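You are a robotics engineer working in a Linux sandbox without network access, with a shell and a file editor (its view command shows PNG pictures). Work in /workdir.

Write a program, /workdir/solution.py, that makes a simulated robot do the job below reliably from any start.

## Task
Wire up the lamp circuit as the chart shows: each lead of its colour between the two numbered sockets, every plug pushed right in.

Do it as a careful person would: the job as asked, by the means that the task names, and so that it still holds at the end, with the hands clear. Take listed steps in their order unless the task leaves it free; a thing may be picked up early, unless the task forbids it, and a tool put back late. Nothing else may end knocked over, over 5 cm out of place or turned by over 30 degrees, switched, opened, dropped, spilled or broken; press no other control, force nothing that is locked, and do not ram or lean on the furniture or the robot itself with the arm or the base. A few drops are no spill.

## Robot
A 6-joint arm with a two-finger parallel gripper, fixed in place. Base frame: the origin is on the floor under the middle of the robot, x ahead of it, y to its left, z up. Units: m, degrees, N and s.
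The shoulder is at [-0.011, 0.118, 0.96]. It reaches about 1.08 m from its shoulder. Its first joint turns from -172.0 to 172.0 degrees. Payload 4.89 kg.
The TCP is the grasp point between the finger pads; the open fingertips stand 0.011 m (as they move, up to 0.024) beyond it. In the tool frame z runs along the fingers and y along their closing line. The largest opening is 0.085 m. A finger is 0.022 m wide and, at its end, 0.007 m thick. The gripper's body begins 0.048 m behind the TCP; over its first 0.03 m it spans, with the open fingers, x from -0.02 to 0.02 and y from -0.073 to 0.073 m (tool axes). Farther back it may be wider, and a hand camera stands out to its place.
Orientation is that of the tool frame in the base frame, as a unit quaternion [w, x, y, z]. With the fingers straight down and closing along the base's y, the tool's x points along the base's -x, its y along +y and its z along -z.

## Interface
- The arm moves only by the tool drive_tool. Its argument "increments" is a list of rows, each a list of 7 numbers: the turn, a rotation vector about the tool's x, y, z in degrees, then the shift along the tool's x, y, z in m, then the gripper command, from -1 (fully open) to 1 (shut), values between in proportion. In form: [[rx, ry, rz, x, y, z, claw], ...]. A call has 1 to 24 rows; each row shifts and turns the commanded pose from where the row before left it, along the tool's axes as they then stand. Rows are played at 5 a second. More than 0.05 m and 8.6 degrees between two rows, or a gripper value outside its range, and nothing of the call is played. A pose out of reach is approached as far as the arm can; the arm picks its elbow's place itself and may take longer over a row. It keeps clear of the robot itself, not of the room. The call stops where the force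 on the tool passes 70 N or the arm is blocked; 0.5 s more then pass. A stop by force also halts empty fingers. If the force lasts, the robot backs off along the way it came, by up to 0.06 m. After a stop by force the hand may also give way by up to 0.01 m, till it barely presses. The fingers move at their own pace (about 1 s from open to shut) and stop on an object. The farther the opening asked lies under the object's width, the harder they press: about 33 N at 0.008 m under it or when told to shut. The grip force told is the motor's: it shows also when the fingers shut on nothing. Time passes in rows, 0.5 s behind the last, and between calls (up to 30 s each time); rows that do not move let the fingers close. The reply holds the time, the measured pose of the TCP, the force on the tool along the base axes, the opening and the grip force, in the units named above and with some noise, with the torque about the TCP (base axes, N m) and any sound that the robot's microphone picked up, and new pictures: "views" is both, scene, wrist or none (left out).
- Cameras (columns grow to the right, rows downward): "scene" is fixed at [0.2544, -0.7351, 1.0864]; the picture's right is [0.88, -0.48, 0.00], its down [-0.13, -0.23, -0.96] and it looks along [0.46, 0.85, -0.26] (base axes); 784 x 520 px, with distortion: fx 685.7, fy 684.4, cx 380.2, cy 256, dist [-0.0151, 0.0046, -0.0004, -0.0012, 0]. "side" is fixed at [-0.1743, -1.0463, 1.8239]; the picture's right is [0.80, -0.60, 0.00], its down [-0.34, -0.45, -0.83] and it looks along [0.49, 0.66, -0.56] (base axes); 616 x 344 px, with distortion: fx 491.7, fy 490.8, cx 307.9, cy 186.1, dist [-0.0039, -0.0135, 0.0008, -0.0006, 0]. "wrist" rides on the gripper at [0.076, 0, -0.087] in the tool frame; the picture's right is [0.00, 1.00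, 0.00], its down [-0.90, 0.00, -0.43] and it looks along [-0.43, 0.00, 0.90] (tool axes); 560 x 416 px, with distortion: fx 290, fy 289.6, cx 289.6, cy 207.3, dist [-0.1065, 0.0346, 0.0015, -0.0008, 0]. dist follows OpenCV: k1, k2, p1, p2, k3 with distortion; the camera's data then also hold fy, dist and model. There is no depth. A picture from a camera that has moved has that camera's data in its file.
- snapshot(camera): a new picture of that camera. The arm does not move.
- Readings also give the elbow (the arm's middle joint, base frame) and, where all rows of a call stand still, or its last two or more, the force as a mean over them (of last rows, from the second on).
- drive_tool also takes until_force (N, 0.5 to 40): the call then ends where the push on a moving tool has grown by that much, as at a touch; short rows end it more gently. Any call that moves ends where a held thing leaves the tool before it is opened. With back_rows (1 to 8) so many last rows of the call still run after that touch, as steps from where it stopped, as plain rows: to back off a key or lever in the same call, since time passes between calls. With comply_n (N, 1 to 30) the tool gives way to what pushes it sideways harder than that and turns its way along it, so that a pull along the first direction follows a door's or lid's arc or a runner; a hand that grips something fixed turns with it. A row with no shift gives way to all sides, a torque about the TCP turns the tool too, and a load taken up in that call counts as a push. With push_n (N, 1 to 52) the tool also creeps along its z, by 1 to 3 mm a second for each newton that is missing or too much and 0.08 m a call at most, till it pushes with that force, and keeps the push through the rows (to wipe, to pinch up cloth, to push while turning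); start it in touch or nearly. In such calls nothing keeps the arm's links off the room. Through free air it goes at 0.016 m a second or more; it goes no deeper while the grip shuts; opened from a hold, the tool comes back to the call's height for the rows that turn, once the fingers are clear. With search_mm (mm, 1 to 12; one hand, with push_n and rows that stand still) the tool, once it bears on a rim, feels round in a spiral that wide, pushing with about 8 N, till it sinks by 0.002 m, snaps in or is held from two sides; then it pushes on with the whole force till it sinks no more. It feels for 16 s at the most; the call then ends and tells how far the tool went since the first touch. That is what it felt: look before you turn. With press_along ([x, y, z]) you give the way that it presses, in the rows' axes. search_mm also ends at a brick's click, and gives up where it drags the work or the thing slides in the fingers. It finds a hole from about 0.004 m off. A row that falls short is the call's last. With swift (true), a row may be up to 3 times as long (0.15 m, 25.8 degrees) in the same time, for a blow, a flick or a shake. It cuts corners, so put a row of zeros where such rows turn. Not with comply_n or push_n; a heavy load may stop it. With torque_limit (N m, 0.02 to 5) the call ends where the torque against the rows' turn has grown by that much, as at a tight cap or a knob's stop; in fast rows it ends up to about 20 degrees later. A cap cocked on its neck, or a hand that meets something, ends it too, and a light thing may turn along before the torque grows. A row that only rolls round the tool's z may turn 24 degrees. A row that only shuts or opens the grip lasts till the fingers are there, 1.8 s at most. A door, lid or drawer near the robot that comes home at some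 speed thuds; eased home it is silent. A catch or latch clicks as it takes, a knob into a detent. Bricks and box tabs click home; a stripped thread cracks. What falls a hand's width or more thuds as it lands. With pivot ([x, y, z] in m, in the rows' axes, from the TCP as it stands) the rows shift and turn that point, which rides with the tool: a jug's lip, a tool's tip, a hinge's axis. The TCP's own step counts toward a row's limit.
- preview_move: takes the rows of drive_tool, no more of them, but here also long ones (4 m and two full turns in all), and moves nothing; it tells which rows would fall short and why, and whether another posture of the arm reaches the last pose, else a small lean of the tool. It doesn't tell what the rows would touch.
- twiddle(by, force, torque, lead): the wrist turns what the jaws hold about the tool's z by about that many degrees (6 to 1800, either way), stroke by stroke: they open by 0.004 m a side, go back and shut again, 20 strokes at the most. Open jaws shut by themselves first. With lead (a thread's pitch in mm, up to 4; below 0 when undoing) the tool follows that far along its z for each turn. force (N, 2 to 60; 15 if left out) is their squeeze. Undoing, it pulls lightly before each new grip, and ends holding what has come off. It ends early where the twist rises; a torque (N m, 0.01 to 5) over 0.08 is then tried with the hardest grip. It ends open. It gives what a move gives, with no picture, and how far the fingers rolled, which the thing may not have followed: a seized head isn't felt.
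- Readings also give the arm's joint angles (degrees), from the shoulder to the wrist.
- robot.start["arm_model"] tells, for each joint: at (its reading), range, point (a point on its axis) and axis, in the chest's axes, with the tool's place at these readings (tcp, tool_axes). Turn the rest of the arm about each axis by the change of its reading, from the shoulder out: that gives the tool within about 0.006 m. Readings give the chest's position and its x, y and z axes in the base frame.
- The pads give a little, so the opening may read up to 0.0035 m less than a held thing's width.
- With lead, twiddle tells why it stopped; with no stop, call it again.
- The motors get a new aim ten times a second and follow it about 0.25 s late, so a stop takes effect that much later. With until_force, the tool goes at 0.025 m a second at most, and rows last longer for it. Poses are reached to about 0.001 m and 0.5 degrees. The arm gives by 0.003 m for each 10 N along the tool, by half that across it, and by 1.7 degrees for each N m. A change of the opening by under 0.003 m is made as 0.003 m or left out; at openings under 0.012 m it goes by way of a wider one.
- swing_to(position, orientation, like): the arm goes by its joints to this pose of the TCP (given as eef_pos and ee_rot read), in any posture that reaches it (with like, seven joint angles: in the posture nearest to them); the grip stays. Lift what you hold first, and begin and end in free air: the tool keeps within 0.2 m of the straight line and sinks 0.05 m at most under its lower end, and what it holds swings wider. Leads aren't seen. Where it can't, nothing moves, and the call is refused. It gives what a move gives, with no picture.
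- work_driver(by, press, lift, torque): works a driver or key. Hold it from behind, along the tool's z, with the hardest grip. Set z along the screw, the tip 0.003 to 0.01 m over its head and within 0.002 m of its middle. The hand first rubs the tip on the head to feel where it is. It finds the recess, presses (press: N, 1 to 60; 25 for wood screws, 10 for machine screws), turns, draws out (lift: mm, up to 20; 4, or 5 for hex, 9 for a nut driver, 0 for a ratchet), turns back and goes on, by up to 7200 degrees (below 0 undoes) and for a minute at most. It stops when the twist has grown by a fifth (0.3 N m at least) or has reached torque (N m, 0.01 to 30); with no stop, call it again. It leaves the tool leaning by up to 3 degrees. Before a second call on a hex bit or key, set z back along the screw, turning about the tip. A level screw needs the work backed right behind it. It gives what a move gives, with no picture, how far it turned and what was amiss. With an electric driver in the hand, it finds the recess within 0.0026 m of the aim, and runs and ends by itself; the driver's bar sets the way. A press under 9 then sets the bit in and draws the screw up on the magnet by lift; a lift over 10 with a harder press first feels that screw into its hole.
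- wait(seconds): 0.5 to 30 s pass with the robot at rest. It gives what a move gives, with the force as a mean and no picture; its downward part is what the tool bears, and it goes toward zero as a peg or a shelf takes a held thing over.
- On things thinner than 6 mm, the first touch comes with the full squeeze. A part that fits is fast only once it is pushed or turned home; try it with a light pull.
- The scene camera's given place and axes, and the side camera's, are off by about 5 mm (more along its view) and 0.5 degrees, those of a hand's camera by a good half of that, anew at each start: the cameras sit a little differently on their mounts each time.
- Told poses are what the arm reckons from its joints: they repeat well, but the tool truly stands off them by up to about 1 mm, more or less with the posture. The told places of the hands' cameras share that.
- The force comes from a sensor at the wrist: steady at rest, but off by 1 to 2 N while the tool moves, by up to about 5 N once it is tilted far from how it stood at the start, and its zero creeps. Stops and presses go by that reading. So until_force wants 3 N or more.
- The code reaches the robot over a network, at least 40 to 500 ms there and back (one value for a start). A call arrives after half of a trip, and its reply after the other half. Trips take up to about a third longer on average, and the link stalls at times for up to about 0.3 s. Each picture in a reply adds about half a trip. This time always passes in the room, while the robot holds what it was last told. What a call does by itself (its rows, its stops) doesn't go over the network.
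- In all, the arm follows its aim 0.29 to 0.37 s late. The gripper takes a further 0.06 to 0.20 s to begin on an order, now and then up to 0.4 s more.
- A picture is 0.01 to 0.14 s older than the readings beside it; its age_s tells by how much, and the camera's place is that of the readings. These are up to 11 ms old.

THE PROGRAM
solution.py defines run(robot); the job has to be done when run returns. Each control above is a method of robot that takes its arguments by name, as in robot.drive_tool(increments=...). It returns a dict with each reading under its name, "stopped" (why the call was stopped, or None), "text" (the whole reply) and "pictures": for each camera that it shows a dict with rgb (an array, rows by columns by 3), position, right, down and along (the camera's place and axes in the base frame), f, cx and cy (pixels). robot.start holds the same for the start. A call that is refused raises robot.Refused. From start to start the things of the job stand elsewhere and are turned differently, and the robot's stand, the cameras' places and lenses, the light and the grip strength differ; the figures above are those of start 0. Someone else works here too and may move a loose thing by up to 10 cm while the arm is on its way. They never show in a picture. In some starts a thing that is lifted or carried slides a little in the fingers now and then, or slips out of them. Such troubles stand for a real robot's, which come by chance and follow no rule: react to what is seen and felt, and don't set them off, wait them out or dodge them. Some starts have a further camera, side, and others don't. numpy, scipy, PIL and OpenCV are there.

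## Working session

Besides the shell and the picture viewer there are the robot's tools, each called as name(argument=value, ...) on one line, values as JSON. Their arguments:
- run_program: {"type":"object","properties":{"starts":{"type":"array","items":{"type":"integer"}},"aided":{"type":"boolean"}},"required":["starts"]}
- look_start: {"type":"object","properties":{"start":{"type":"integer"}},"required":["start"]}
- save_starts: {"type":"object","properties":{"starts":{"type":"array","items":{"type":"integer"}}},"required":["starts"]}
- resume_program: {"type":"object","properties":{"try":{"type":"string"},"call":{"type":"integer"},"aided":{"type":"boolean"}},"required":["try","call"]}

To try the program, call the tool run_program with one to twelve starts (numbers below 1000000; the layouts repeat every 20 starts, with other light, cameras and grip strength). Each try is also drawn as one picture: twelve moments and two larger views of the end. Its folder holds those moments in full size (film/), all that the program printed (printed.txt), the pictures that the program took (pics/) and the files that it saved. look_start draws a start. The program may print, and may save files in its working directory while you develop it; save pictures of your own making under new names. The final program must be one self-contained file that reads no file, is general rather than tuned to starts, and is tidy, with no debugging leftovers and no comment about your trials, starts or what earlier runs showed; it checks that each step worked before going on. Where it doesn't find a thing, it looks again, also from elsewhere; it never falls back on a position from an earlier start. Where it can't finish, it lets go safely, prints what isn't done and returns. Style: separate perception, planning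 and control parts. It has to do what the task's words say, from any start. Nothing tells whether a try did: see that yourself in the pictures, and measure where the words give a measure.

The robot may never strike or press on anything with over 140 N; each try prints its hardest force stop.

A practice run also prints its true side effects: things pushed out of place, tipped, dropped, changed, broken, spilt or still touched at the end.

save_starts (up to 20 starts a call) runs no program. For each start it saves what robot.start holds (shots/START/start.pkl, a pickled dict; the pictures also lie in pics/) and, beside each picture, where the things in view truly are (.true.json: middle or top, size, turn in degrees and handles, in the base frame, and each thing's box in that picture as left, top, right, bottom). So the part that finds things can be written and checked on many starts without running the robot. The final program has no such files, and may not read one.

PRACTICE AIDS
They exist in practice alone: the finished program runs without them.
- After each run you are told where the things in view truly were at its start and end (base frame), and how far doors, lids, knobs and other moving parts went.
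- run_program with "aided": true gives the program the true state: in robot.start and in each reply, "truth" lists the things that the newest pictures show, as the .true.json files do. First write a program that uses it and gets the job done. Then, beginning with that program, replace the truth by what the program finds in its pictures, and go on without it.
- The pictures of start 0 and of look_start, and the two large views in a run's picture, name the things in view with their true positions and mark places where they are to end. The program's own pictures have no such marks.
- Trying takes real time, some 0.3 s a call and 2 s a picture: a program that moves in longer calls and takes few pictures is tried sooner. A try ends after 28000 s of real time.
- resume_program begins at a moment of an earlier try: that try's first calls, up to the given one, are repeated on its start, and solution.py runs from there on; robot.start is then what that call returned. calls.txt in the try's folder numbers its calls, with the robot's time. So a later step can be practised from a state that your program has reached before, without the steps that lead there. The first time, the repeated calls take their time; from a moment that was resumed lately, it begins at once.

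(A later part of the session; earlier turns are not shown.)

View /workdir/v/a.png

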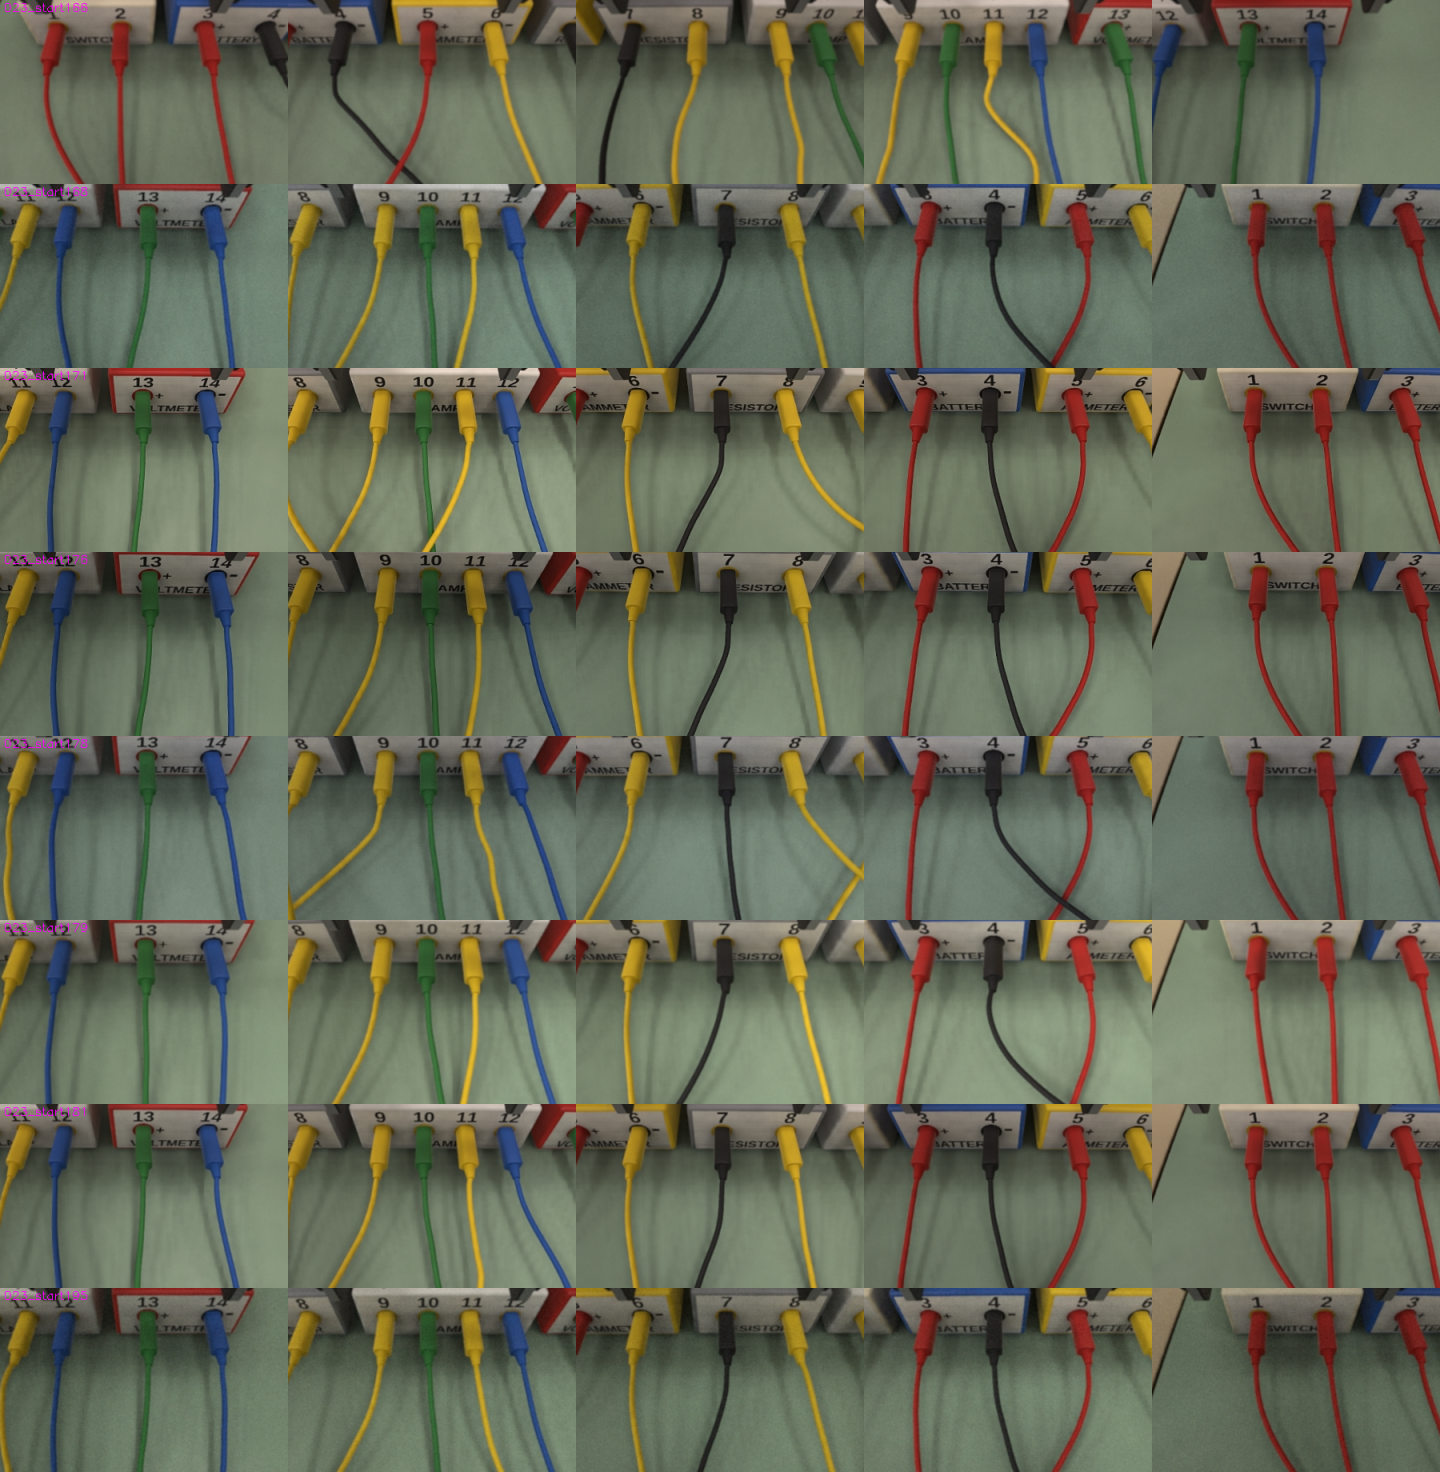

